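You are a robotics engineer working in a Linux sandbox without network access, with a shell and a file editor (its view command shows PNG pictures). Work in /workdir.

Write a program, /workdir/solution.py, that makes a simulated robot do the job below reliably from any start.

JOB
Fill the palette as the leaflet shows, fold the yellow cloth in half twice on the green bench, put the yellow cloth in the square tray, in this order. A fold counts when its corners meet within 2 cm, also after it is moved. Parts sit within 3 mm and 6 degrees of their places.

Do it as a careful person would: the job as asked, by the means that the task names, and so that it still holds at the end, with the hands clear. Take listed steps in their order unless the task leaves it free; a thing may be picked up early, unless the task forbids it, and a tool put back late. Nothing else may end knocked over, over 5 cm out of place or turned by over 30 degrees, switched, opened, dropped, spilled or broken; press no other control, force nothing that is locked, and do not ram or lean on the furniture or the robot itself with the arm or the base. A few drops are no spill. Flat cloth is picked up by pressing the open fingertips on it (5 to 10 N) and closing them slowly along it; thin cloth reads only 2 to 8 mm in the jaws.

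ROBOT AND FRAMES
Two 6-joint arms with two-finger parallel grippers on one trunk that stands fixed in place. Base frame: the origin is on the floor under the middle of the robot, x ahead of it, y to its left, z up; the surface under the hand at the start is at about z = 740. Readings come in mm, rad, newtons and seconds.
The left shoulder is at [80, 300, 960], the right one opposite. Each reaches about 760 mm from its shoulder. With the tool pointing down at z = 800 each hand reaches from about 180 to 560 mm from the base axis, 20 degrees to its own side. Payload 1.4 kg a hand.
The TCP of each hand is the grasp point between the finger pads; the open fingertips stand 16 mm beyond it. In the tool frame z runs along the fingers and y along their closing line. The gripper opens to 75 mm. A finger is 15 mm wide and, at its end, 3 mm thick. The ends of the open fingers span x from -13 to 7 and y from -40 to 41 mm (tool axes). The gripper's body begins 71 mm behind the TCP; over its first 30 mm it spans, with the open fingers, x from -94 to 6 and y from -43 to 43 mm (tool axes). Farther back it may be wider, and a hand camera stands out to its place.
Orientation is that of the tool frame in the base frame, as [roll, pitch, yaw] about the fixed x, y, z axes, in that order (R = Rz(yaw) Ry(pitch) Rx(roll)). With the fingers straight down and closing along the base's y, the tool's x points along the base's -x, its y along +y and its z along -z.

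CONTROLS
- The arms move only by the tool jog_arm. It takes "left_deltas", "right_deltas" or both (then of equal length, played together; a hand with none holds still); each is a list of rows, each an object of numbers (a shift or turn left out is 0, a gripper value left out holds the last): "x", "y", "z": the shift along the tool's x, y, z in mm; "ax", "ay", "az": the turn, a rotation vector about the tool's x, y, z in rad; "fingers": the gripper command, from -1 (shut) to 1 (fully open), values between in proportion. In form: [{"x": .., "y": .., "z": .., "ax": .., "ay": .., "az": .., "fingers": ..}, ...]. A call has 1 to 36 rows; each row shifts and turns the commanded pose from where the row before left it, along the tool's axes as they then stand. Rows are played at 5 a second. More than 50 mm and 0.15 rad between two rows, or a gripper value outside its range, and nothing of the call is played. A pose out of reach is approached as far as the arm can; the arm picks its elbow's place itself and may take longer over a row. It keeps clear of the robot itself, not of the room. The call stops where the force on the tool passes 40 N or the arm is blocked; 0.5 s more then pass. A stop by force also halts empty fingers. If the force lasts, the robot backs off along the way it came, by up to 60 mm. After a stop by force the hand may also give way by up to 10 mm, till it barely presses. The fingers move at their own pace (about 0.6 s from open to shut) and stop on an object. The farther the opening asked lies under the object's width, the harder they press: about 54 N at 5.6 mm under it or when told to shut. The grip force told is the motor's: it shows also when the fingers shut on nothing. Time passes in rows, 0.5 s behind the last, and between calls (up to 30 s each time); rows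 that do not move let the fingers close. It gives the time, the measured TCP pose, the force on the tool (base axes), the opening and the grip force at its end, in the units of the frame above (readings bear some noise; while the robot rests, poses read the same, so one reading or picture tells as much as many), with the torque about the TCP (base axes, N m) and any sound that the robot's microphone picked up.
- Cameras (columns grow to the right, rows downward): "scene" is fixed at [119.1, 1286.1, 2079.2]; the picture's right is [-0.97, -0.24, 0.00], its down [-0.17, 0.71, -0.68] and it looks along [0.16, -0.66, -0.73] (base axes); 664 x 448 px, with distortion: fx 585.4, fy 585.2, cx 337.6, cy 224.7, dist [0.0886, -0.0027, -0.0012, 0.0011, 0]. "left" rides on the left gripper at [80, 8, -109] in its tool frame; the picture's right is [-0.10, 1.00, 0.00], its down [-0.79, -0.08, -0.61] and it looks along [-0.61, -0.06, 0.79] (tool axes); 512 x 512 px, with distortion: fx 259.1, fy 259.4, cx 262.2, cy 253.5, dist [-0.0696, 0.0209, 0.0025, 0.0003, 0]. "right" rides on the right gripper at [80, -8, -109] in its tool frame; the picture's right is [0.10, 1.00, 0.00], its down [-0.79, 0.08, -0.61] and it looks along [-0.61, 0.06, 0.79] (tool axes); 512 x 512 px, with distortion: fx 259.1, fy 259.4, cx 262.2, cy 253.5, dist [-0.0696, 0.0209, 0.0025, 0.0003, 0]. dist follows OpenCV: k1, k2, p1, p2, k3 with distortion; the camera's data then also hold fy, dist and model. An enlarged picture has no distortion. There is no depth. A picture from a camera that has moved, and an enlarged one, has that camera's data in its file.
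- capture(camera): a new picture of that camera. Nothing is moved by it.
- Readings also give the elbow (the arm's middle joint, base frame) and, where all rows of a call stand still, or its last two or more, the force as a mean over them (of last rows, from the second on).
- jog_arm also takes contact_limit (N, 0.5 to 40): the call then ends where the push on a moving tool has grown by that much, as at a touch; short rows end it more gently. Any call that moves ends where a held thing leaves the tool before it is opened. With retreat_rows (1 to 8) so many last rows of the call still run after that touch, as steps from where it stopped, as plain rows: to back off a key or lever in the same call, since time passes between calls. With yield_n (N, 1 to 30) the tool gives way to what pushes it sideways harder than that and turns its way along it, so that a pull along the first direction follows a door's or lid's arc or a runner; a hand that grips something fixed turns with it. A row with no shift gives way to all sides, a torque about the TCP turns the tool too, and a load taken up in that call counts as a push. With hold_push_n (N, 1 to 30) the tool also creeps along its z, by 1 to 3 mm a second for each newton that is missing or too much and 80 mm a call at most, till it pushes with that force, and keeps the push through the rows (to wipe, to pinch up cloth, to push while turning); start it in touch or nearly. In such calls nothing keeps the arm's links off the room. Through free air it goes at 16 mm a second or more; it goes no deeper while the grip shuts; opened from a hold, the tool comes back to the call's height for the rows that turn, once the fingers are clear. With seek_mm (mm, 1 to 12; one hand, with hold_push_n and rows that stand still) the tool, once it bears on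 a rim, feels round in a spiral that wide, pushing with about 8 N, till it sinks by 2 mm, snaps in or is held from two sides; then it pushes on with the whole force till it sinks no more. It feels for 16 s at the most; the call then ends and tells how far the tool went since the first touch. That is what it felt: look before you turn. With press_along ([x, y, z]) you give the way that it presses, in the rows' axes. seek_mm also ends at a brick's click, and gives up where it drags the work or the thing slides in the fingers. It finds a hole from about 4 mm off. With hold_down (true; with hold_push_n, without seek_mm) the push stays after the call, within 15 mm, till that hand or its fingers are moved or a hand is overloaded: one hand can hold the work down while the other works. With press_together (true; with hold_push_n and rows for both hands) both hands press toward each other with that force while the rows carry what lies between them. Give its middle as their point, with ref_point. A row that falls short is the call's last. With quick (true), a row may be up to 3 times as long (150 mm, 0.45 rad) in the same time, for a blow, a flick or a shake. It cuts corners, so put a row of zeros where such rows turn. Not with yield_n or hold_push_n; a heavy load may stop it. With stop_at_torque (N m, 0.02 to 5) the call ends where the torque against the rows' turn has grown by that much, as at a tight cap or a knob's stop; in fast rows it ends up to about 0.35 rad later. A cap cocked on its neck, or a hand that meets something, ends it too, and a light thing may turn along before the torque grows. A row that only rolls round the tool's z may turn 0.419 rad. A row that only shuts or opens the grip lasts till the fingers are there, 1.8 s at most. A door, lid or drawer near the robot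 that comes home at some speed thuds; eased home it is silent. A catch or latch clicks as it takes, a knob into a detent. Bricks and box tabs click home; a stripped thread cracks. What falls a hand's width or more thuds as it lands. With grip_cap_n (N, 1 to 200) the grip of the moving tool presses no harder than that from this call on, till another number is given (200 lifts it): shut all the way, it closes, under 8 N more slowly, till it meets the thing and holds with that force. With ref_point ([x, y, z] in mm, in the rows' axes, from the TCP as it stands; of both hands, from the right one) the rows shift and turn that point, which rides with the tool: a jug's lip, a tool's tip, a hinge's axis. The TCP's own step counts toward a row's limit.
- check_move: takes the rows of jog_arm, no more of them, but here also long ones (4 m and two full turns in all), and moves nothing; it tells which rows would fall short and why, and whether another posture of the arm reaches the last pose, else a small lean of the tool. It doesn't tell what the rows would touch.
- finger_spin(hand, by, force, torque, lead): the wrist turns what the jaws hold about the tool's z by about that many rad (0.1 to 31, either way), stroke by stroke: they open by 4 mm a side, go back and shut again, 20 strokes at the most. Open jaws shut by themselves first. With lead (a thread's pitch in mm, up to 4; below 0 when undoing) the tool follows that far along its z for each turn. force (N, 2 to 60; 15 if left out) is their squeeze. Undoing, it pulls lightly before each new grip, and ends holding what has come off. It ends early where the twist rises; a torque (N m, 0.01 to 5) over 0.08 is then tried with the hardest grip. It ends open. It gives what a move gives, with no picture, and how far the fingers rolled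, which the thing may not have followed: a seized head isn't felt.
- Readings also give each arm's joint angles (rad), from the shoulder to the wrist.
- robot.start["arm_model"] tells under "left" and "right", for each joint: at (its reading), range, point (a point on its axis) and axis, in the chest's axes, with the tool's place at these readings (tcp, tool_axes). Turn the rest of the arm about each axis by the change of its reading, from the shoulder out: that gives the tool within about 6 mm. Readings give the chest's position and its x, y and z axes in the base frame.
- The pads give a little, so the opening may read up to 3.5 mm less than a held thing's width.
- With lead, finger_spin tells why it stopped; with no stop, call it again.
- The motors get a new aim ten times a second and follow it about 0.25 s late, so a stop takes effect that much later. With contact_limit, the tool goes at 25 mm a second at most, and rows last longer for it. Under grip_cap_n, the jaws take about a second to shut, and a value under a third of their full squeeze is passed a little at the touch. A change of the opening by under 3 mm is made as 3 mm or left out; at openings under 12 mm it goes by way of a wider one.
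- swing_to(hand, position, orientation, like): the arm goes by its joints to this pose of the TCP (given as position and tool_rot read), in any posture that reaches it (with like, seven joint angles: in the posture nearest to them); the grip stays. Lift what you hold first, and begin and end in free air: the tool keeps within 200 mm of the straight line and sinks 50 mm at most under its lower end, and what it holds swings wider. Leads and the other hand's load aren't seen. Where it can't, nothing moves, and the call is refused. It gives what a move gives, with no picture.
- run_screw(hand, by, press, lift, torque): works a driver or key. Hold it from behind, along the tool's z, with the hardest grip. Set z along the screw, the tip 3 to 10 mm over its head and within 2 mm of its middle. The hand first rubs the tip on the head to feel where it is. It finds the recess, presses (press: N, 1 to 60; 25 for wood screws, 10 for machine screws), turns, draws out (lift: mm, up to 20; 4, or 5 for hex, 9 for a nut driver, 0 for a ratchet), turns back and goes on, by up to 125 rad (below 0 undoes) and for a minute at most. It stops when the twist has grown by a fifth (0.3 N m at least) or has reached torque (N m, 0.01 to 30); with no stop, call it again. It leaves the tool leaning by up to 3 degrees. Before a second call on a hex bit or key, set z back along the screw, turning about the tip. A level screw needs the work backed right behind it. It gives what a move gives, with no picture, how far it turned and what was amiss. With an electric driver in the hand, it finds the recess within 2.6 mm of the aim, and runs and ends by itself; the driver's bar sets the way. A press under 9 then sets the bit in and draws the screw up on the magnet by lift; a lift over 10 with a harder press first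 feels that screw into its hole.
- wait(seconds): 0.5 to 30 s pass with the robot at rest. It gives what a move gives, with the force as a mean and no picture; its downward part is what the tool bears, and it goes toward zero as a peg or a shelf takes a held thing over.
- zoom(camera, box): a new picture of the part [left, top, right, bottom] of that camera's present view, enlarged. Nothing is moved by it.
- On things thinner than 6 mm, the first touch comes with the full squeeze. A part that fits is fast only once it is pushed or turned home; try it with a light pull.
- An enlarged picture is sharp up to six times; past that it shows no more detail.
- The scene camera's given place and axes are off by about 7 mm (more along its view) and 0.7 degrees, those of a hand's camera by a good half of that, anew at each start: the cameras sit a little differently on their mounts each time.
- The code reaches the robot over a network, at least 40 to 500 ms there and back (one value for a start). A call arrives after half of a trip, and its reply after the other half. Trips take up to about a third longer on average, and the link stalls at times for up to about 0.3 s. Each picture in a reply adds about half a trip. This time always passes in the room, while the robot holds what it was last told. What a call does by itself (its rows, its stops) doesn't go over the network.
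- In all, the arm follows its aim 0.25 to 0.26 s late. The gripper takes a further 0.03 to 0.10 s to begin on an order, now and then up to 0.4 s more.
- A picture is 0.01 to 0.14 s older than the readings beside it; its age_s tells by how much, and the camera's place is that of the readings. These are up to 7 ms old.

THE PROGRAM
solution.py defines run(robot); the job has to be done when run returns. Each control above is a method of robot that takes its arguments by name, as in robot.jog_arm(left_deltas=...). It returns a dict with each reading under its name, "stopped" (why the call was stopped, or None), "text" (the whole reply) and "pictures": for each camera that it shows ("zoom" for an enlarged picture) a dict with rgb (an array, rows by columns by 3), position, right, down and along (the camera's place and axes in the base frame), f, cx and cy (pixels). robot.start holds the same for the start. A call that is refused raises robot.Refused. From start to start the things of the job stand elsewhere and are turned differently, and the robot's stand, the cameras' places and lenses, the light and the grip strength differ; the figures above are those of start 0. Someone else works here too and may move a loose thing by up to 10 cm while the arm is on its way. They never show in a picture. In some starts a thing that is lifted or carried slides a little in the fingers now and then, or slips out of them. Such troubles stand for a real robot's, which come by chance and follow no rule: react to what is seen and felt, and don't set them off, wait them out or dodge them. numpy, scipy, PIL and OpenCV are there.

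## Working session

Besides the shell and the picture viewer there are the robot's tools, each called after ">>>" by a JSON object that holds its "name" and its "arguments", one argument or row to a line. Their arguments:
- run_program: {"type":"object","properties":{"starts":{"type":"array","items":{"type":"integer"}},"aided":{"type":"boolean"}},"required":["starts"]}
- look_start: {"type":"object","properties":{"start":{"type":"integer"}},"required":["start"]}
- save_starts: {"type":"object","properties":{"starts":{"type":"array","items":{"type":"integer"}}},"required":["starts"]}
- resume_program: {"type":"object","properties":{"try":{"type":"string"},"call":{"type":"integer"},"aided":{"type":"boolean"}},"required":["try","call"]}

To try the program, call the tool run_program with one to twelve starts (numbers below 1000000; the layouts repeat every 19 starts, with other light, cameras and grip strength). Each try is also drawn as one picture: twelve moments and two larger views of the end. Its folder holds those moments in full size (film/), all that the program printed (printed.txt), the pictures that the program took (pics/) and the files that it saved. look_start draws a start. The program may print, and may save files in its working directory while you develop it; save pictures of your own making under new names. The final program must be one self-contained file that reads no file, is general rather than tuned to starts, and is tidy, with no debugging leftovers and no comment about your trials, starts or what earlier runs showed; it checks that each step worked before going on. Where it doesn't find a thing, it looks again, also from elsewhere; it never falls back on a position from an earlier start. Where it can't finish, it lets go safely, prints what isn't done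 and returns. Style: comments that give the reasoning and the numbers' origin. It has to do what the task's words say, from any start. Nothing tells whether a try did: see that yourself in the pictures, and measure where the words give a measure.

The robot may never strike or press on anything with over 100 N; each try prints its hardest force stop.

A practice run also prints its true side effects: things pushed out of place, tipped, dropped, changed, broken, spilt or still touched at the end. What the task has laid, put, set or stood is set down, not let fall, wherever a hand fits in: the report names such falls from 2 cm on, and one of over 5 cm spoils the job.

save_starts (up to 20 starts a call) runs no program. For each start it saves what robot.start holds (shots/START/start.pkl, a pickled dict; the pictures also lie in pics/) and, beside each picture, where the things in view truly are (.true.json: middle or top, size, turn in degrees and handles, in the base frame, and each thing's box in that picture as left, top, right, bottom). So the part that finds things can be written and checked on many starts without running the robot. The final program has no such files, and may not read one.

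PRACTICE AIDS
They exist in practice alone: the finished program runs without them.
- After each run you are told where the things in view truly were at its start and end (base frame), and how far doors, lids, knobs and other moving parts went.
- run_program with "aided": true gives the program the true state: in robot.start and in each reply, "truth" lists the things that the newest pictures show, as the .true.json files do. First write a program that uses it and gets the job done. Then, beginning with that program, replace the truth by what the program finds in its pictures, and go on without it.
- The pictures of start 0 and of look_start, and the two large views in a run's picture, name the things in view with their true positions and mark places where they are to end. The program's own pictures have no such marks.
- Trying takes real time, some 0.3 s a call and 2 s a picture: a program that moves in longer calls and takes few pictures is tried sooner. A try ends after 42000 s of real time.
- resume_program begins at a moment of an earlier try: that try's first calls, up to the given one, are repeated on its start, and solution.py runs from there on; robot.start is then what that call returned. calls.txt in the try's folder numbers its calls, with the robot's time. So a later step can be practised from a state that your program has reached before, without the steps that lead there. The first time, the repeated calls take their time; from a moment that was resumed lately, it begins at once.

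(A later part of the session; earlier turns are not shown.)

```bash
cd /workdir; cat src/10_base.py; sed -n 1,163p src/20_view.py
```

```text
import cv2
import numpy as np
from scipy import ndimage
from scipy.optimize import least_squares
from scipy.spatial.transform import Rotation

# Lengths are in mm and angles in rad. A pose is a 4 x 4 matrix in the base frame.
DEG = np.pi / 180
UP = np.array([0.0, 0.0, 1.0])
BENCH = 740.0  # height of the bench top; the calibration takes it as its datum


class GiveUp(Exception):
    """A step can't be done."""


class Disturbed(Exception):
    """A move didn't run as planned; the step has to look again and start over."""


# ------------------------------------------------------------------ geometry

def rot_x(a):
    c, s = np.cos(a), np.sin(a)
    return np.array([[1, 0, 0], [0, c, -s], [0, s, c]])


def rot_y(a):
    c, s = np.cos(a), np.sin(a)
    return np.array([[c, 0, s], [0, 1, 0], [-s, 0, c]])


def rot_z(a):
    c, s = np.cos(a), np.sin(a)
    return np.array([[c, -s, 0], [s, c, 0], [0, 0, 1]])


def rot(vector):
    return cv2.Rodrigues(np.array(vector, float))[0]


def rot_vector(R):
    return Rotation.from_matrix(R).as_rotvec()


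def pose(p=(0, 0, 0), R=np.eye(3)):
    T = np.eye(4)
    T[:3, :3], T[:3, 3] = R, p
    return T


def inverse(T):
    return pose(-T[:3, :3].T @ T[:3, 3], T[:3, :3].T)


def apply(T, points):
    return np.asarray(points, float) @ T[:3, :3].T + T[:3, 3]


def shifted(T, by):
    return pose(T[:3, 3] + by, T[:3, :3])


def norm(v):
    return np.linalg.norm(v, axis=-1)


def unit(v):
    v = np.asarray(v, float)
    return v / np.maximum(norm(v), 1e-9)[..., None]


def heading(v):
    return np.arctan2(v[1], v[0])


def level(angle):
    """The level unit vector with that heading."""
    return np.array([np.cos(angle), np.sin(angle), 0.0])


def wrap(angle):
    return (angle + np.pi) % (2 * np.pi) - np.pi


def at_height(xy, z):
    return np.array([xy[0], xy[1], z], float)


def hand_down(yaw, lean=0.0, toward=None):
    """Fingers down with the camera looking along `yaw`, then leant so that they point `toward` a heading."""
    toward = yaw if toward is None else toward
    return rot_z(toward) @ rot_y(-lean) @ rot_z(yaw - toward) @ rot_y(np.pi)


# ------------------------------------------------------------------ the arms

# Link lengths of robot.start["arm_model"], brought to zero angles. Joints: base yaw, three
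# parallel pitches, wrist yaw, roll. The left arm is the mirror image of the right one.
UPPER_ARM, FOREARM, WRIST, SHOULDER_OUT = 264.0, np.array([-60.0, 0, 245.0]), 74.0, 20.0
WRIST_TO_TCP = np.array([44.0, 0, 166.3])
# The joints' ranges. The arm is straight at an elbow angle of 0.24 rad; near that it jitters and may flip.
JOINT_LOW = np.array([-2.5, -1.53, 0.45, -1.53, -1.53, -2.05])
JOINT_HIGH = np.array([2.5, 2.05, 3.05, 1.53, 1.53, 2.05])
ROW_MM, ROW_RAD, CALL_ROWS = 45.0, 0.135, 36  # just inside the limits of jog_arm
ROW_JOINT = 0.16  # what a joint follows in one row without falling behind
STIFFNESS = np.array([80, 80, 80, 10, 10, 10.0])  # N m/rad, from the torque that is read for a joint's lag
JAW = 75.0
# What the calibration expects of an arm (see Arm.set_errors), and the spread about it.
USUAL_ERRORS = np.r_[np.zeros(6), np.array([0.3, 0.1, 0.9]) * DEG, np.zeros(9)]
ERROR_SPREAD = np.r_[np.array([0.7, 0.6, 0.6, 2.0, 2.0, 3.0, 0.3, 0.3, 0.3]) * DEG,
                     np.full(3, 4.0), np.full(3, 0.4 * DEG), np.full(3, 4.0)]


def hand_points(opening):
    """Outermost points of a hand (tool axes): four of the fingertips, then finger roots, camera and wrist motors."""
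    tip, root = opening / 2 + 2.5, max(43, opening / 2 + 30)
    return np.array([[x, side * y, z] for x, y, z in
                     [(6, tip, 16), (-4, tip, 16), (10, root, -68), (-94, root, -68), (98, 22, -95), (98, 22, -130),
                      (-95, 45, -170), (5, 45, -170), (-95, 45, -280), (5, 45, -280)] for side in (-1, 1)], float)


class Arm:
    """Kinematics of one arm, and the map between the poses that are read and the true ones."""

    def __init__(self, name, start):
        self.name = name
        self.side = 1 if name == "left" else -1
        self.base = np.array([60.0, 300.0 * self.side, 960.0])
        self.update(start)
        self.aim = self.read                # the commanded pose, in the terms of the readings
        self.opening = self.width           # the commanded opening
        self.given_mount = inverse(self.read) @ camera_pose(start["pictures"][name])
        self.white_balance = np.ones(3, np.float32)
        self.set_errors(USUAL_ERRORS)
        self.lens = View(start["pictures"][name], self)

    def update(self, reply):
        turn = Rotation.from_euler("xyz", reply[self.name + "_tool_rot"]).as_matrix()
        self.read = pose(reply[self.name + "_position"], turn)
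        self.width = reply[self.name + "_gripper_width"]
        self.force = np.array(reply[self.name + "_ft_force"])

    def set_errors(self, errors):
        """Six joint zero errors, three sags, the camera's shift and turn, and the TCP's error amid its work space."""
        self.errors = errors
        middle = self.joints(pose(self.base + [330, 0, -160], hand_down(0)))
        self.offset = errors[15:18] + (self.forward(middle) - self.forward(middle + self.bend(middle)))[:3, 3]
        self.mount = pose(self.given_mount[:3, 3] + errors[9:12], rot(errors[12:15]) @ self.given_mount[:3, :3])

    def bend(self, q):
        """How far the links stand from their motors: a zero error, and a sag that grows with the lever."""
        upper, fore, hand = np.sin(q[1]), np.sin(q[1] + q[2] - 0.24), np.sin(q[1] + q[2] + q[3])
        levers = [0, upper + 0.6 * fore + 0.2 * hand - 0.8, fore + 0.3 * hand - 0.9, hand, 0, 0]
        return self.errors[:6] + np.r_[0, self.errors[6:9], 0, 0] * levers

    def forward(self, q):
        pitch = np.cumsum(q[1:4])
        wrist = (rot_y(pitch[0]) @ UP * UPPER_ARM + rot_y(pitch[1]) @ FOREARM
                 + rot_y(pitch[2]) @ UP * WRIST + [SHOULDER_OUT, 0, 0])
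        R = rot_z(q[0]) @ rot_y(pitch[2]) @ rot_x(q[4]) @ rot_z(q[5])
        return pose(self.base + rot_z(q[0]) @ wrist + R @ WRIST_TO_TCP, R)

    def joints(self, T):
        """The elbow-up joint angles of a pose; too far away, they are those of the straight arm."""
        wrist = T[:3, 3] - T[:3, :3] @ WRIST_TO_TCP - self.base
        yaw = heading(wrist)
        M = rot_z(-yaw) @ T[:3, :3]
        pitch = np.arctan2(M[0, 2], M[2, 2]) % (2 * np.pi)
        out = norm(wrist[:2]) - SHOULDER_OUT - WRIST * np.sin(pitch)
        up = wrist[2] - WRIST * np.cos(pitch)
        fore = norm(FOREARM)
        bow = np.arccos(np.clip((out ** 2 + up ** 2 - UPPER_ARM ** 2 - fore ** 2) / (2 * UPPER_ARM * fore), -1, 1))
        shoulder = np.arctan2(out, up) - np.arctan2(fore * np.sin(bow), UPPER_ARM + fore * np.cos(bow))
        elbow = bow + np.arctan2(-FOREARM[0], FOREARM[2])
        return np.array([yaw, shoulder, elbow, pitch - shoulder - elbow,
                         -np.arcsin(np.clip(M[1, 2], -1, 1)), np.arctan2(M[1, 0], M[1, 1])])

    def true_of(self, read):
        q = self.joints(read)
        return shifted(self.forward(q + self.bend(q)), self.offset)

    def motors_for(self, T):
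        q = self.joints(shifted(T, -self.offset))
        return q - self.bend(q - self.bend(q))

    def read_of(self, T):
        return self.forward(self.motors_for(T))

    def slack(self, T):
        """How far (rad) the nearest joint is from its end at a true pose; below 0 it is out of reach."""
        q = self.joints(shifted(T, -self.offset))
        both = np.array([q, q - self.bend(q)])  # the links have their stops, the motors their ranges
        # Near the straight arm, the elbow turns about three times as fast as the other joints.
        return min((both - JOINT_LOW).min(), (JOINT_HIGH - both).min(), (q[2] - JOINT_LOW[2]) / 3)

    def within_reach(self, T):
        """A waypoint in free air, or the nearest that the joints allow."""
        if self.slack(T) > 0.02:
            return T
        q = np.clip(self.joints(shifted(T, -self.offset)), JOINT_LOW + 0.12, JOINT_HIGH - 0.12)
        return shifted(self.forward(q), self.offset)

    @property
    def pose(self):
        return self.true_of(self.read)

    @property
    def goal(self):
        """The true pose that the present command stands for."""
        return self.true_of(self.aim)

    def between(self, start, q_end, share):
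        """A straight line for the TCP, with the turn of a move by joints, which never winds the wrist up."""
        q_start = self.joints(start)
        by_joints = self.forward(q_start + share * (q_end - q_start))
        straight = pose((1 - share) * start[:3, 3] + share * self.forward(q_end)[:3, 3], by_joints[:3, :3])
        for part in np.linspace(1, 0, 11):
            T = shifted(by_joints, part * (straight[:3, 3] - by_joints[:3, 3]))
            q = self.joints(T)
            if np.all(q > JOINT_LOW) and np.all(q < JOINT_HIGH):
                break
        return T


class Rig:
    """The robot: moves in true poses, and pictures with true camera poses."""

    def __init__(self, robot):
        self.robot = robot
        self.left, self.right = Arm("left", robot.start), Arm("right", robot.start)
        self.arms = (self.left, self.right)
        self.moved = False

    def other(self, arm):
        return self.right if arm is self.left else self.left

    def take(self, reply):
        for arm in self.arms:
            arm.update(reply)
        return reply

    def wait(self, seconds=0.5):
        self.take(self.robot.wait(seconds=seconds))

    def rest(self):
        """Waits till the hands stand still. Once they were seen to swing, one calm reading may be chance."""
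        needed = int(self.moved)
        for _ in range(12):
            if needed == 0:
                break
            before = [arm.read for arm in self.arms]
            self.wait()
            gone = max(norm(arm.read[:3, 3] - T[:3, 3]) for arm, T in zip(self.arms, before))
            needed = needed - 1 if gone < 0.5 else 1 + (gone > 1.5)
        self.moved = False

    def send(self, rows, **options):
        """Plays rows ({arm: list}); gives why they were stopped, or None."""
        self.moved = True
        for first in range(0, len(next(iter(rows.values()))), CALL_ROWS):
            deltas = {arm.name + "_deltas": part[first:first + CALL_ROWS] for arm, part in rows.items()}
            reply = self.take(self.robot.jog_arm(**deltas, **options))
            if reply["stopped"] or "out of reach" in reply["text"]:
                return reply["stopped"] or "the hand fell short"
        return None

    def play(self, paths, step=ROW_MM, opening=None, loaded=False, **options):
        """Moves the arms together through true poses ({arm: [poses]}), `step` mm a row at most.

        `opening` holds for the whole move, or is a list with one for each pose. `loaded` tells
        that the hands are meant to end held back by something.
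        """
        aims, openings = {arm: [arm.aim] for arm in paths}, []
        for index, ends in enumerate(zip(*paths.values())):
            if any(arm.slack(T) < 0 for arm, T in zip(paths, ends)):
                raise Disturbed("a pose is out of reach")
            goals = [arm.motors_for(T) for arm, T in zip(paths, ends)]
            count = 1
            while True:
                legs = [[aims[arm][-1]] + [arm.between(aims[arm][-1], q, (i + 1) / count) for i in range(count)]
                        for arm, q in zip(paths, goals)]
                steps = [inverse(a) @ b for leg in legs for a, b in zip(leg, leg[1:])]
                turns = [np.abs(np.diff([arm.joints(T) for T in leg], axis=0)).max() for arm, leg in zip(paths, legs)]
                excess = max(max(norm(d[:3, 3]) / step, norm(rot_vector(d[:3, :3])) / ROW_RAD) for d in steps)
                excess = max(excess, min(max(turns) / ROW_JOINT, 30 / count)) / (3 if options.get("quick") else 1)
                if excess <= 1:
                    break
                count = int(np.ceil(count * excess))
            for arm, leg in zip(paths, legs):
                aims[arm] += leg[1:]
            openings += [opening[index] if np.ndim(opening) else opening] * count
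        rows = {arm: [] for arm in aims}
        for arm, chain in aims.items():
            for a, b, width in zip(chain, chain[1:], openings):
                arm.opening, d = arm.opening if width is None else width, inverse(a) @ b
                rows[arm].append(row(d[:3, 3], rot_vector(d[:3, :3]), arm.opening))
        stopped = self.send(rows, **options)
        for arm, chain in aims.items():
            # The robot doesn't tell its command, and shifts it at stops and after pressing. In free
            # air the tool rests within 5 mm of it, so the readings draw the belief back.
            miss = inverse(chain[-1]) @ arm.read
            share = 1.0 if stopped else 0.0 if loaded else 1.0 if norm(miss[:3, 3]) > 7 else 0.4
            arm.aim = chain[-1] @ pose(share * miss[:3, 3], rot(share * rot_vector(miss[:3, :3])))
        return stopped

    def move_both(self, paths, **options):
        stopped = self.play(paths, **options)
        if stopped:
            raise Disturbed(stopped)

    def move(self, arm, *path, **options):
        self.move_both({arm: list(path)}, **options)

    def settle(self, goals, within=1.5, tries=4):
        """Takes out what the joints' friction leaves between the hands and their poses ({arm: pose})."""
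        for _ in range(tries):
            off = {arm: [T] for arm, T in goals.items() if norm(T[:3, 3] - arm.pose[:3, 3]) > within}
            if not off:
                return
            for arm in off:
                arm.aim = arm.read
            self.move_both(off)

    def fingers(self, arms, opening, rows=1, **options):
        """Brings the jaws to an opening, evenly over so many rows."""
        steps = {arm: [{"fingers": finger_command(w)} for w in np.linspace(arm.opening, opening, rows + 1)[1:]] for arm in arms}
        for arm in arms:
            arm.opening = opening
        return self.send(steps, **options)

    def look(self, arm, point=None, span=None):
        """A picture of a hand's camera; with a point, enlarged so that it is `span` mm wide there."""
        self.rest()  # a picture is older than the pose that comes with it
        if point is None:
            picture = self.robot.capture(camera=arm.name)["pictures"][arm.name]
        else:
            local = apply(inverse(arm.pose @ arm.mount), point)
            half = np.clip(span / 2 * arm.lens.focal[0] / norm(local), 43, 255)
            middle = np.clip(arm.lens.pixels(local), half, 512 - half)
            box = [int(v) for v in (*(middle - half), *(middle + half))]
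            picture = self.robot.zoom(camera=arm.name, box=box)["pictures"]["zoom"]
        arm.read = camera_pose(picture) @ inverse(arm.given_mount)
        return View(picture, arm)


def finger_command(opening):
    return float(np.clip(2 * opening / JAW - 1, -1, 1))


def row(shift, turn, opening):
    return dict(zip(("x", "y", "z", "ax", "ay", "az", "fingers"), map(float, [*shift, *turn, finger_command(opening)])))


def camera_pose(picture):
    axes = np.column_stack([picture["right"], picture["down"], picture["along"]])
    return pose(picture["position"], Rotation.from_matrix(axes).as_matrix())


# ------------------------------------------------------------------ pictures

# A finger as two convex parts (tool axes, y from its pad outward), and the outline of the hand's
# body as its camera sees it; both measured on pictures of one hand taken by the other.
FINGER = [np.array([[6, 0, 16], [6, 2.5, 16], [-4, 0, 16], [-4, 2.5, 16], [8, 0, -10], [8, 6.5, -10],
                    [-25, 0, -10], [-25, 6.5, -10]], float),
          np.array([[8, 0, -10], [8, 6.5, -10], [-25, 0, -10], [-25, 6.5, -10], [10, 0, -68], [10, 30, -68],
                    [-85, 0, -68], [-85, 30, -68]], float)]
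BODY_OUTLINE = np.array([[x, y, z] for x in (6, -85) for y in (-58, 58) for z in (-72, -115)], float)


class View:
    """A picture of a hand's camera with its lens and its true pose."""

    def __init__(self, picture, arm):
        self.rgb = picture["rgb"]
        self.focal = np.array([picture["f"], picture.get("fy", picture["f"])], float)
        self.centre = np.array([picture["cx"], picture["cy"]], float)
        self.dist = np.array(picture.get("dist", np.zeros(5)), float)
        self.arm, self.read, self.width = arm, arm.read, arm.width
        self.colour = self.rgb * arm.white_balance

    @property
    def pose(self):
        return self.arm.true_of(self.read) @ self.arm.mount

    def pixels(self, local):
        """Pixels of points that are given in the camera's frame."""
        depth = np.maximum(local[..., 2], 1.0)
        x, y = local[..., 0] / depth, local[..., 1] / depth
        k1, k2, p1, p2, k3 = self.dist
        r = np.minimum(x * x + y * y, 4.0)
        gain = 1 + r * (k1 + r * (k2 + r * k3))
        bent = [x * gain + 2 * p1 * x * y + p2 * (r + 2 * x * x), y * gain + p1 * (r + 2 * y * y) + 2 * p2 * x * y]
        return np.stack(bent, -1) * self.focal + self.centre

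    def project(self, points):
        return self.pixels(apply(inverse(self.pose), points))

    def local_rays(self, pixels):
        K = np.array([[self.focal[0], 0, self.centre[0]], [0, self.focal[1], self.centre[1]], [0, 0, 1]])
        flat = cv2.undistortPointsIter(np.array(pixels, float).reshape(-1, 1, 2), K, self.dist, None, None,
                                       (cv2.TERM_CRITERIA_COUNT, 12, 0)).reshape(-1, 2)
        return np.column_stack([flat, np.ones(len(flat))]).reshape(np.shape(pixels)[:-1] + (3,))

    def on_plane(self, pixels, z):
        T = self.pose
        rays = self.local_rays(pixels) @ T[:3, :3].T
        return T[:3, 3] + rays * (z - T[2, 3]) / np.minimum(rays[..., 2:], -0.05)

    def inside(self, pixels, margin=2):
        return np.all((pixels > margin) & (pixels < np.array(self.rgb.shape[1::-1]) - 1 - margin), axis=-1)

    def silhouette(self, local, margin):
        """Mask of the convex hull of points in the camera's frame, grown by `margin` pixels."""
        mask = np.zeros(self.rgb.shape[:2], np.uint8)
        hull = cv2.convexHull(np.clip(self.pixels(local), -5000, 5000).round().astype(np.int32))
        cv2.fillConvexPoly(mask, hull, 1)
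        cv2.polylines(mask, [hull], True, 1, max(1, int(round(2 * margin))))
        return mask > 0

    def clear_of_hand(self, margin=1.5):
        """Mask of the pixels that the camera's own hand doesn't hide; the margin is in mm."""
        to_camera = inverse(self.arm.mount)
        parts = [BODY_OUTLINE] + [(part + [0, self.width / 2, 0]) * [1, side, 1] for part in FINGER for side in (-1, 1)]
        return ~np.any([self.silhouette(apply(to_camera, part), margin * self.focal[0] / 140) for part in parts], axis=0)

    def from_above(self, image, grid, z):
        """An image of this view as it lies on a level plane; 0 where the view doesn't reach."""
        pixels = self.project(grid.points(z)).astype(np.float32)
        return cv2.remap(image.astype(np.float32), pixels[..., 0], pixels[..., 1], cv2.INTER_LINEAR)


class Grid:
    """A map of the bench: columns run along the base's x, rows along its y."""

    def __init__(self, low, high, cell):
        self.low, self.cell = np.array(low[:2], float), cell
        self.shape = tuple(np.ceil((np.array(high[:2]) - self.low) / cell).astype(int)[::-1] + 1)

    def points(self, z):
        rows, columns = np.indices(self.shape)
        return np.dstack([self.low[0] + columns * self.cell, self.low[1] + rows * self.cell, np.full(self.shape, z)])

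    def place(self, cells):
        """Base x, y of (column, row)."""
        return self.low + np.asarray(cells, float) * self.cell

    def cells(self, points):
        return (np.asarray(points, float)[..., :2] - self.low) / self.cell

    def sample(self, image, points):
        return sample(image, self.cells(points))


def sample(image, pixels):
    return ndimage.map_coordinates(np.asarray(image, np.float32), [pixels[..., 1], pixels[..., 0]], order=1, mode="nearest")


def blur(image, sigma):
    return cv2.GaussianBlur(np.asarray(image, np.float32), (0, 0), sigma)


def rectangle_edges(middle, half, z, spacing):
    """Points along a level rectangle's sides, clear of its corners, and their outward normals."""
    points, normals = [], []
    for axis in (0, 1):
        for sign in (-1, 1):
            span = half[1 - axis] - 2
            for along in np.linspace(-span, span, max(2, int(2 * span / spacing))):
                normal = np.eye(3)[axis] * sign
                points.append(at_height(middle, z) + normal * half[axis] + np.eye(3)[1 - axis] * along)
                normals.append(normal)
    return np.array(points), np.array(normals)


def find_edges(image, pixels, directions, reach):
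    """The steepest rise along each direction within `reach` pixels: its offset and its height."""
    span = np.arange(-reach - 1, reach + 1.01, 0.5)
    values = sample(image, pixels[:, None] + directions[:, None] * span[:, None])
    rise, middle = values[:, 4:] - values[:, :-4], span[2:-2]
    peak, each = np.clip(rise.argmax(1), 1, rise.shape[1] - 2), np.arange(len(pixels))
    before, top, after = rise[each, peak - 1], rise[each, peak], rise[each, peak + 1]
    fraction = np.clip(0.5 * (before - after) / np.minimum(before - 2 * top + after, -1e-6), -1, 1)
    return middle[peak] + 0.5 * fraction, top


def fit_edges(view, image, T, points, normals, reaches, least_rise, usable=None, prior=None):
    """Refines a thing's pose T in the camera's frame, till its edges lie where the image rises along their normals.

    `prior` holds the tolerated shifts and turns of the first guess, in the thing's axes. Gives
    the pose and, for each point, whether an edge was found there.
    """
    tangents = np.cross(normals, UP)
    guess = T
    for reach in reaches:
        pixels = view.pixels(apply(T, points))
        across = unit(view.pixels(apply(T, points + tangents)) - pixels)[:, ::-1] * [1, -1]
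        across *= np.sign(((view.pixels(apply(T, points + normals)) - pixels) * across).sum(1))[:, None]
        offset, rise = find_edges(image, pixels, across, reach)
        seen = (rise > least_rise) & view.inside(pixels)
        if usable is not None:
            seen &= sample(usable, pixels) > 0.99
        if seen.sum() < 8:
            return guess, np.zeros(len(points), bool)
        target = pixels + across * offset[:, None]

        def misses(change):
            moved = T @ pose(change[:3], rot(change[3:]))
            return ((view.pixels(apply(moved, points)) - target) * across).sum(1)

        for _ in range(4):
            miss = misses(np.zeros(6))
            slopes = np.column_stack([(misses(1e-4 * e) - miss) / 1e-4 for e in np.eye(6)])
            weights = seen / (1 + (miss / (reach / 5)) ** 2)
            gone = inverse(guess) @ T
            hold = np.full(6, 1e-6) if prior is None else 1 / np.square(prior)
            change = -np.linalg.solve(slopes.T @ (slopes * weights[:, None]) + np.diag(hold),
                                      slopes.T @ (weights * miss) + hold * np.r_[gone[:3, 3], rot_vector(gone[:3, :3])])
            T = T @ pose(change[:3], rot(change[3:]))
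    return T, seen & (np.abs(misses(np.zeros(6))) < 0.4 * reaches[-1])
```

```bash
cd /workdir; ls runs 2>/dev/null | tail -3; ls
```

```text
gather plough
052_start47
052_start6
052_start9
__pycache__
cal
dry.sh
exp
mk.sh
pics
runs
shots
solution.py
src
src_028
src_029
src_033
src_034
src_035
src_036
src_043
src_044
src_049
src_050
src_051
src_052
start0
v
```

```bash
cd /workdir; cat exp/t5.py exp/gap.py exp/u.py exp/f2.sh exp/showtag.py exp/off.py; sed -n 1,60p src/45_fill.py | head -80; grep -n "def \|class " src/45_fill.py src/30_calib.py
```

```text
"kinematic dry run of plan v4 with hand-to-hand clearance: t5.py RUN:START[:y[:turn]] ..."
import sys,os,re; sys.path.insert(0,'/workdir/exp'); from fake import *
from scipy.spatial import cKDTree
import itertools
def surf(P,n=7):
    P=np.array(P,float); out=[]
    from scipy.spatial import ConvexHull
    for t in ConvexHull(P).simplices:
        a,b,c=P[t]; m=int(max(np.linalg.norm(a-b),np.linalg.norm(a-c),np.linalg.norm(c-b))/n)+2
        out+=[a+(b-a)*i/m+(c-a)*j/m for i in range(m+1) for j in range(m+1-i)]
    return np.unique(np.round(np.array(out)/4)*4,axis=0)
box=lambda x,y,z:list(itertools.product(x,y,z))
for arg in sys.argv[1:]:
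    run_,n,*rest=arg.split(':'); n=int(n)
    os.makedirs(f'/tmp/f/099_start{n}',exist_ok=True); os.chdir(f'/tmp/f/099_start{n}'); os.system('rm -f *')
    G={}; exec(compile(open('/workdir/solution.py').read(),'solution.py','exec'),G); globals().update({k:v for k,v in G.items() if k not in('G','n')})
    fk=Fake(n,G); rig,pal=setup(fk); fk.rig=rig; LIMIT[:]=[1e5,100,1e5]; Lf,R=rig.arms
    BODY=np.vstack([surf(box((-94,10),(-43,43),(-68,-101))),surf(box((-95,10),(-52,52),(-101,-170))),surf(box((10,100),(-30,30),(-92,-135))),surf(box((-95,5),(-45,45),(-170,-280)))]); FP=np.vstack([surf(f) for f in FINGER])
    worst={}
    def watch():
        P=[apply(a.true_of(fk.T[a.name]),np.vstack([BODY]+[(FP+[0,fk.w[a.name]/2,0])*[1,s,1] for s in (-1,1)])) for a in rig.arms]
        w=norm(apply(fk.T['left'],-WRIST_TO_TCP)-apply(fk.T['right'],-WRIST_TO_TCP))
        d=cKDTree(P[0]).query(P[1],distance_upper_bound=99)[0].min() if w<400 else 99
        if d<int(os.environ.get('SHOW',0)) and d<worst.get('gap',(99,))[0]-1 and os.environ.get('V'):
            dd,ii=cKDTree(P[0]).query(P[1]); j=dd.argmin(); print('     ',rig.robot.calls,round(d),[(tips_of(a.true_of(fk.T[a.name])).round(),apply(inverse(a.true_of(fk.T[a.name])),p).round()) for a,p in zip(rig.arms,(P[0][ii[j]],P[1][j]))])
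        for k,v in (('gap',d),('wrist',w),('x',min(p[p[:,2]<850,0].min(initial=999) for p in P))):
            if v<worst.get(k,(1e9,))[0]: worst[k]=(round(min(v,999)),rig.robot.calls)
    fk.watch=watch
    L=pickle.load(open(f'/workdir/runs/{run_}_start{n}/log.pkl','rb'))
    def mk(l):
        a=getattr(rig,l['cam']); r,w=a.read,a.width; a.read=l['read']; a.width=l['width']; v=View(l['pic'],a); a.read,a.width=r,w; return v
    txt=open(f'/workdir/runs/{run_}_start{n}/notes.txt').read(); ns=list(map(int,re.findall(r' log (\d+) t',txt))); TRUTH.update(L[ns[0]-1]['truth'])
    F=Folder(rig,pal); B=Bench([mk(l) for l in L[:6]],pal)
    def attempt(name,f):
        t=fk.t; worst.clear()
        try: f(); print('  ',name,'ok',round(fk.t-t),worst)
        except Exception as e:
            print('  ',name,repr(e),[(x.name,x.lineno) for x in traceback.extract_tb(e.__traceback__)][2:])
    G['survey']=lambda *a:B; st=G['slide_tray']
    def st2(r,b,t,g): o=fk.shut; fk.shut=6; st(r,b,t,g); fk.shut=o; G['find_tray']=lambda v:g
    G['slide_tray']=st2
    attempt('room',F.make_room); print(n,F.place,F.tray_home[:3,3],F.tray[:3,3],round(F.bench.near),round(B.right_end),B.far[np.searchsorted(B.grid.low[1]+np.arange(len(B.far))*3,[-450,-350,-250,-100,0,100])])
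    if rest: F.place[1]=float(rest[0])
    turn=float(rest[1]) if len(rest)>1 else 0
    F.cloth=Cloth([mk(l) for l in L[ns[0]-4:ns[0]]])
    def true(C): TRUTH['yellow cloth']=dict(TRUTH['yellow cloth'],own_corners=np.array(C).tolist())
    sq=lambda m,hx,hy,a=0:np.array([m+rot_z(a)@[x*hx,y*hy,0] for x,y in ((-1,-1),(1,-1),(1,1),(-1,1))])
    G['outermost']=lambda v,p,*a:p
    if not rest:
        attempt('clear',lambda:dev_clear(F))
        fk.poly=np.array([at_height(p,740) for p in F.cloth.grid.place(max(cv2.findContours(F.cloth.mask.astype('u1'),0,2)[0],key=len)[:,0])])
        holds,way=F.pairs()[0]
        Hold.moved_by=lambda s,v:np.zeros(3)
        attempt('take',lambda:F.take(holds)); attempt('lay',lambda:F.lay_out(F.hang(330),1)); attempt('lay-',lambda:F.lay_out(130,-1))
        fk.poly=sq(F.place-[15,0,0],152,152,.1); true(fk.poly[[3,0,1,2]]+[[0,0,0],[0,0,0],[0,0,9],[0,0,9]])
        def f1():
            F.cloth=see_cloth(rig,F.place); F.cloth.corner_near=lambda p,w:TrueCorner(p,F.place); print(F.spread()); rig.move_both({a:[above(a,BENCH+80)] for a in rig.arms}); [inspect(F,a,F.corners[a],level(np.pi-a.side*np.pi/4)) for a in rig.arms]
        for arm,Lg in ((Lf,250),(Lf,195),(R,250),(R,195)):
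            def pl():
                P=sq(F.place,152,152,0); P[[0,1] if arm is Lf else [2,3],1]+=arm.side*(304-Lg); fk.poly=P; true(P); F.cloth=see_cloth(rig,F.place); F.cloth.area=1e5
                F.cloth.corner_near=lambda p,w:TrueCorner(p,p+level(-arm.side*np.pi/4)) if (p[1]-P[:,1].mean())*arm.side>0 else None
                class T_: doubt=0; inward=level(arm.side*np.pi/4)
                ti=G['tips_in']; pe=F.peel
                def fake_tips(v): T_.point=at_height(tips_of(arm.pose),BENCH)-[20,arm.side*float(os.environ.get('S',205)),0]; return [T_]
                G['tips_in']=fake_tips; F.peel=lambda a,l:pe(a,Lg); F.holds={}
                try: F.far_next=True; assert F.take_edge(); F.lay_out(F.hang(F.hem),-1)
                finally: G['tips_in']=ti; del F.peel
            attempt(f'peel {arm.name} {Lg}',pl)
        fk.poly=sq(F.place-[15,0,0],152,152,.1)
        attempt('fold1',f1); os.system('grep -h -e pinch -e half -e tips notes.txt | cut -c1-150')
    fk.poly=sq(at_height([F.hem+77+float(os.environ.get('DX',0)),F.place[1]],740),78,154,turn); true(fk.poly[[3,0,0,3]]); fk.shut=4; IDX[:]=[0,1,2,3]
    os.system('rm -f notes.txt')
    if not rest: attempt('unfold',lambda:(see(F,F.place-[70,0,0]),F.unfold()))
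    attempt('fold2',lambda:(see(F,F.place-[70,0,0]),second(F)))
    fk.poly=sq(at_height([F.hem+77,F.place[1]+77],740),78,78,turn); fk.shut=8; true(fk.poly[[3,3,3,3]])
    if not rest: attempt('pat',lambda:(rig.move(R,above(R),parked(R)),inspect(F,Lf,stack(),level(0.75*np.pi))))
    attempt('smooth',lambda:F.smooth(Lf,fk.poly[3],level(0.75*np.pi)))
    attempt('tray',lambda:(see(F,F.place+[-70,70,0]),F.put_in_tray()))
    sys.stdout.flush(); os.system(r"grep -h PLOUGH notes.txt | sed 's/.*PLOUGH \(.\).*lean \([^[]*\).*/\1 \2/' | tr '\n' ' '; echo")
    attempt('intray',lambda:(rig.move(R,parked(R)),inspect(F,Lf,F.tray[:3,3]+[-70,70,0],level(0.75*np.pi)),rig.move(Lf,above(Lf),parked(Lf))))
    fk.shut=6; attempt('home',lambda:st(rig,B,F.tray,F.tray_home))
exec(open('exp/off.py').read())
from scipy.spatial import cKDTree, ConvexHull
import itertools
def surf(P,n=7):
    P=np.array(P,float); out=[]
    for t in ConvexHull(P).simplices:
        a,b,c=P[t]; m=int(max(np.linalg.norm(a-b),np.linalg.norm(a-c),np.linalg.norm(c-b))/n)+2
        out+=[a+(b-a)*i/m+(c-a)*j/m for i in range(m+1) for j in range(m+1-i)]
    return np.unique(np.round(np.array(out)/4)*4,axis=0)
box=lambda x,y,z:list(itertools.product(x,y,z))
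BODY=np.vstack([surf(box((-94,10),(-43,43),(-68,-101))),surf(box((-95,10),(-52,52),(-101,-170))),surf(box((10,100),(-30,30),(-92,-135))),surf(box((-95,5),(-45,45),(-170,-280)))]); FP=np.vstack([surf(f) for f in FINGER])
def pts(T,w): return apply(T,np.vstack([BODY]+[(FP+[0,w/2,0])*[1,s,1] for s in (-1,1)]))
def gap(A,B,wa=0,wb=0): return round(cKDTree(pts(A,wa)).query(pts(B,wb),distance_upper_bound=60)[0].min().clip(0,60)), round(norm(apply(A,-WRIST_TO_TCP)-apply(B,-WRIST_TO_TCP)))
Lf,R=Arm('left',_st),Arm('right',_st)
Y=np.array([0,1.,0])
def side(p,pitch,lean,yaw=0): return pitched(on_tips(np.array(p,float),hand_down(yaw,lean)),level(yaw+np.pi/2),pitch)
"fold position in the fold-2 pictures: u.py RUN starts"
import pickle,sys,numpy as np
for s in sys.argv[2:]:
    L=pickle.load(open(f'/workdir/runs/{sys.argv[1]}_start{s}/log.pkl','rb')); print('==',s)
    for i,l in enumerate(L):
        if l['tag'] in('fold2','stack') and 'poses' in l:
            t=l['truth']['yellow cloth']; C=np.array(t['corners']); m=C.mean(0); C=C[np.argsort(np.arctan2(*(C-m).T[[1,0]]))]
            tips=[(T[:3,3]+16*T[:3,2]).round().astype(int).tolist() for T in l['poses'].values()]
            print(i,l['cam'][0],C.astype(int).tolist(),'u',int(C[3,1]-C[0,1]),int(C[2,1]-C[1,1]),'top',int(t['top_z']),tips)
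#!/bin/sh
# fold-2 notes: f2.sh RUN starts...
r=$1; shift; for s in "$@"; do echo "== $s"; awk '/^FOLD1/{buf=""} {buf=buf"\n"$0} END{print buf}' /workdir/runs/${r}_start$s/notes.txt | grep -v -e "shove w" -e "rim " -e "doubt" -e area -e SEEN -e '^$' -e '^  free' | sed 's/ log [0-9]*//; s/array//g; s/  */ /g' | cut -c1-190; done
import sys,glob,pickle
sys.path.insert(0,'/workdir/exp'); from sheet import sheet
# showtag.py RUNNO "tag:slice,..." cols size starts
ims=[];tags=[]
for s in sys.argv[5].split(','):
    L=pickle.load(open(f'/workdir/runs/{int(sys.argv[1]):03d}_start{s}/log.pkl','rb'))
    for part in sys.argv[2].split(';'):
        tag,ids=part.split('=')
        have=[i for i,l in enumerate(L) if l['tag']==tag]
        for k in eval(ids):
            if -len(have)<=k<len(have): i=have[k]; ims.append(L[i]['pic']['rgb'][:,:,::-1]); tags.append(f"s{s} {i} {L[i]['cam'][0]} {tag}")
sheet(ims,int(sys.argv[3]),int(sys.argv[4]),tags=tags)
"offline helpers"
import sys,glob,os
sys.path.insert(0,'/workdir/exp'); from sheet import sheet
for f in sorted(glob.glob('/workdir/src/[1-8]*.py')): exec(compile(open(f).read(),f,'exec'))
import pickle,time
np.set_printoptions(precision=1,suppress=True,linewidth=200)
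def load(run):
    run=run if os.path.exists(run) else '/workdir/runs/'+run
    L=pickle.load(open(f'{run}/log.pkl','rb')); S=pickle.load(open(f'{run}/state.pkl','rb')); return L,S
_st=pickle.load(open('/workdir/shots/0/start.pkl','rb'))
def mkarm(l):
    a=Arm(l['cam'],_st); a.given_mount=l['given']; e=np.r_[l['errors'],np.zeros(len(USUAL_ERRORS)-len(l['errors']))]; a.set_errors(e); a.white_balance=l['wb']; return a
def mkview(l,a=None):
    a=a or mkarm(l); a.read=l['read']; a.width=l['width']; return View(l['pic'],a)
def bgr(v): return np.ascontiguousarray(v.colour.clip(0,255).astype('u1')[:,:,::-1])
def truth_pose(t): return pose(t['centre'],rot_z(t['yaw']*DEG))


# ------------------------------------------------------------------ filling the palette

GRIP_DEPTH = 8.0    # of the fingertips under a pan's top; a seated pan stands 10 mm proud
CARRY = BENCH + 58  # with the fingertips this high, a held pan just clears the others
SLOPE = 0.14        # of a pan as it enters its well: its low corner lies 3.6 mm or more under the others
ROLL = 1.1          # turned this far, a pan topples onto its next face (from 0.97 rad on)


def finger_points(opening):
    """Points on the last 26 mm of both fingers, in tool axes (see FINGER)."""
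    return np.array([[x, side * (opening / 2 + y), 16 - back] for side in (-1, 1) for back in (0, 8, 16, 26)
                     for x in np.linspace(-4 - 0.8 * back, 6, 4) for y in (0, 2.5 + 0.15 * back)])


def nearest_twin(T, to):
    """Of the poses in which a pan looks the same, or its bare shell does, the nearest to another."""
    twins = [T @ pose(MIDDLE, turn) @ pose(-MIDDLE) for turn in (np.eye(3), rot_z(np.pi), rot_x(np.pi), rot_y(np.pi))]
    return max(twins, key=lambda twin: np.trace(twin[:3, :3].T @ to[:3, :3]))


def sits(T, seat_pose):
    """Whether a pan is in its place: the job allows 3 mm and 6 degrees."""
    miss = inverse(seat_pose) @ nearest_twin(T, seat_pose)
    return T[2, 2] > 0 and norm(miss[:3, 3]) < 3 and norm(rot_vector(miss[:3, :3])) < 5 * DEG


class Filler:
    """Brings the pans into their wells with the left hand."""

    def __init__(self, rig, palette):
        self.rig, self.arm, self.palette = rig, rig.left, palette
        self.bench, self.seated, self.loose = None, [], []
        self.held = None    # the held pan's pose in the tool's frame
        self.origin = None  # where it was taken from
        self.uncovered = 0  # how often the cloth was moved

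    # ---- planning

    def gap(self, T, opening, own):
        """How far the fingers are from the other pans and the cloth at a pose; 0 where the hand can't go."""
        fingers = apply(T, finger_points(opening))
        local = apply(inverse(self.palette), fingers)
        floor = np.where(within(local[:, 0], local[:, 1], PALETTE_HALF), PALETTE_TOP - 2.5, BENCH + 1.5)
        if np.any(fingers[:, 2] < floor) or not self.bench.allows(self.arm, T, opening=opening):
            return 0.0
        others = [pan for pan in self.loose if pan is not own] + [Pan(seat(self.palette, colour)) for colour in self.seated]
        to_cloth = self.bench.grid.sample(self.bench.to_cloth, fingers[fingers[:, 2] < BENCH + 25]).min(initial=20)
        return min([to_cloth] + [pan.gap(fingers) for pan in others if norm(pan.middle - T[:3, 3]) < 90])

    def grips(self, pan, for_well):
        """Ways to pinch a pan by two opposite faces: (cost, the tool's pose in the pan's frame, the axis pinched)."""
        for lean in np.arange(-0.35, 0.36, 0.05) if for_well else np.arange(-1.1, 1.11, 0.05):
            # A leant fingertip reaches deeper with one of its corners, which lie 5 mm off its middle.
            depth = GRIP_DEPTH - 5 * abs(np.sin(lean)) * for_well if pan.upright else min(PAN[pan.standing] / 2, 13)
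            tips = pan.middle + pan.up * (PAN[pan.standing] / 2 - depth)
            for axis in {0, 1, 2} - {pan.standing}:
                for across in (pan.pose[:3, axis], -pan.pose[:3, axis]):
                    T = on_tips(tips, np.column_stack([np.cross(pan.up, across), across, -pan.up]) @ rot_y(lean))
src/45_fill.py:11:def finger_points(opening):
src/45_fill.py:17:def nearest_twin(T, to):
src/45_fill.py:23:def sits(T, seat_pose):
src/45_fill.py:29:class Filler:
src/45_fill.py:32:    def __init__(self, rig, palette):
src/45_fill.py:41:    def gap(self, T, opening, own):
src/45_fill.py:52:    def grips(self, pan, for_well):
src/45_fill.py:65:    def strain(self, T, gap):
src/45_fill.py:68:    def best_move(self, pan, goals, for_well):
src/45_fill.py:78:    def free_spot(self, pan):
src/45_fill.py:89:    def resting_goals(self, pan, axis, spot):
src/45_fill.py:105:    def sight(self, expected, painted=True, span=75):
src/45_fill.py:116:    def sight_seat(self, colour, pan):
src/45_fill.py:129:    def check_palette(self):
src/45_fill.py:157:    def take_stock(self, on_palette):
src/45_fill.py:169:    def uncover(self):
src/45_fill.py:176:    def travel(self, T, **options):
src/45_fill.py:179:    def pick(self, pan, grip, width):
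src/45_fill.py:203:    def set_down(self, goal):
src/45_fill.py:209:    def let_go(self, more):
src/45_fill.py:214:    def insert(self, colour, goal):
src/45_fill.py:219:        def tool(corner, slope, outward, height):
src/45_fill.py:252:    def recover(self):
src/45_fill.py:263:    def shift(self, pan):
src/45_fill.py:279:    def advance(self):
src/45_fill.py:300:    def fill(self):
src/30_calib.py:15:def box_points(size):
src/30_calib.py:20:def match_shape(image, grid, shape, reach, yaws):
src/30_calib.py:34:def within(x, y, half, middle=(0, 0)):
src/30_calib.py:38:def fit_palette(view, guess, filled=(), hidden=None, rough=False):
src/30_calib.py:62:def search_palette(view, filled=(), near=None):
src/30_calib.py:64:    def shape(x, y):
src/30_calib.py:82:def fingertips(views):
src/30_calib.py:106:def hand_is_clear(arm, T, floor, margin=0.08, opening=JAW):
src/30_calib.py:116:def camera_on(arm, R, target, distance, ray=(0.0, -0.42)):
src/30_calib.py:121:def calibration_poses(arm, palette, count):
src/30_calib.py:158:def moved_palette(palette, change):
src/30_calib.py:162:def sighting_miss(arm, read, palette, seen_as):
src/30_calib.py:168:def lying_flat(T, z):
src/30_calib.py:172:def adjust(arms, sightings, tips):
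src/30_calib.py:177:    def misses(x):
src/30_calib.py:195:def parked(arm):
src/30_calib.py:200:def first_sighting(rig):
src/30_calib.py:211:def balance_white(arm, sightings):
src/30_calib.py:220:def calibrate(rig):
```

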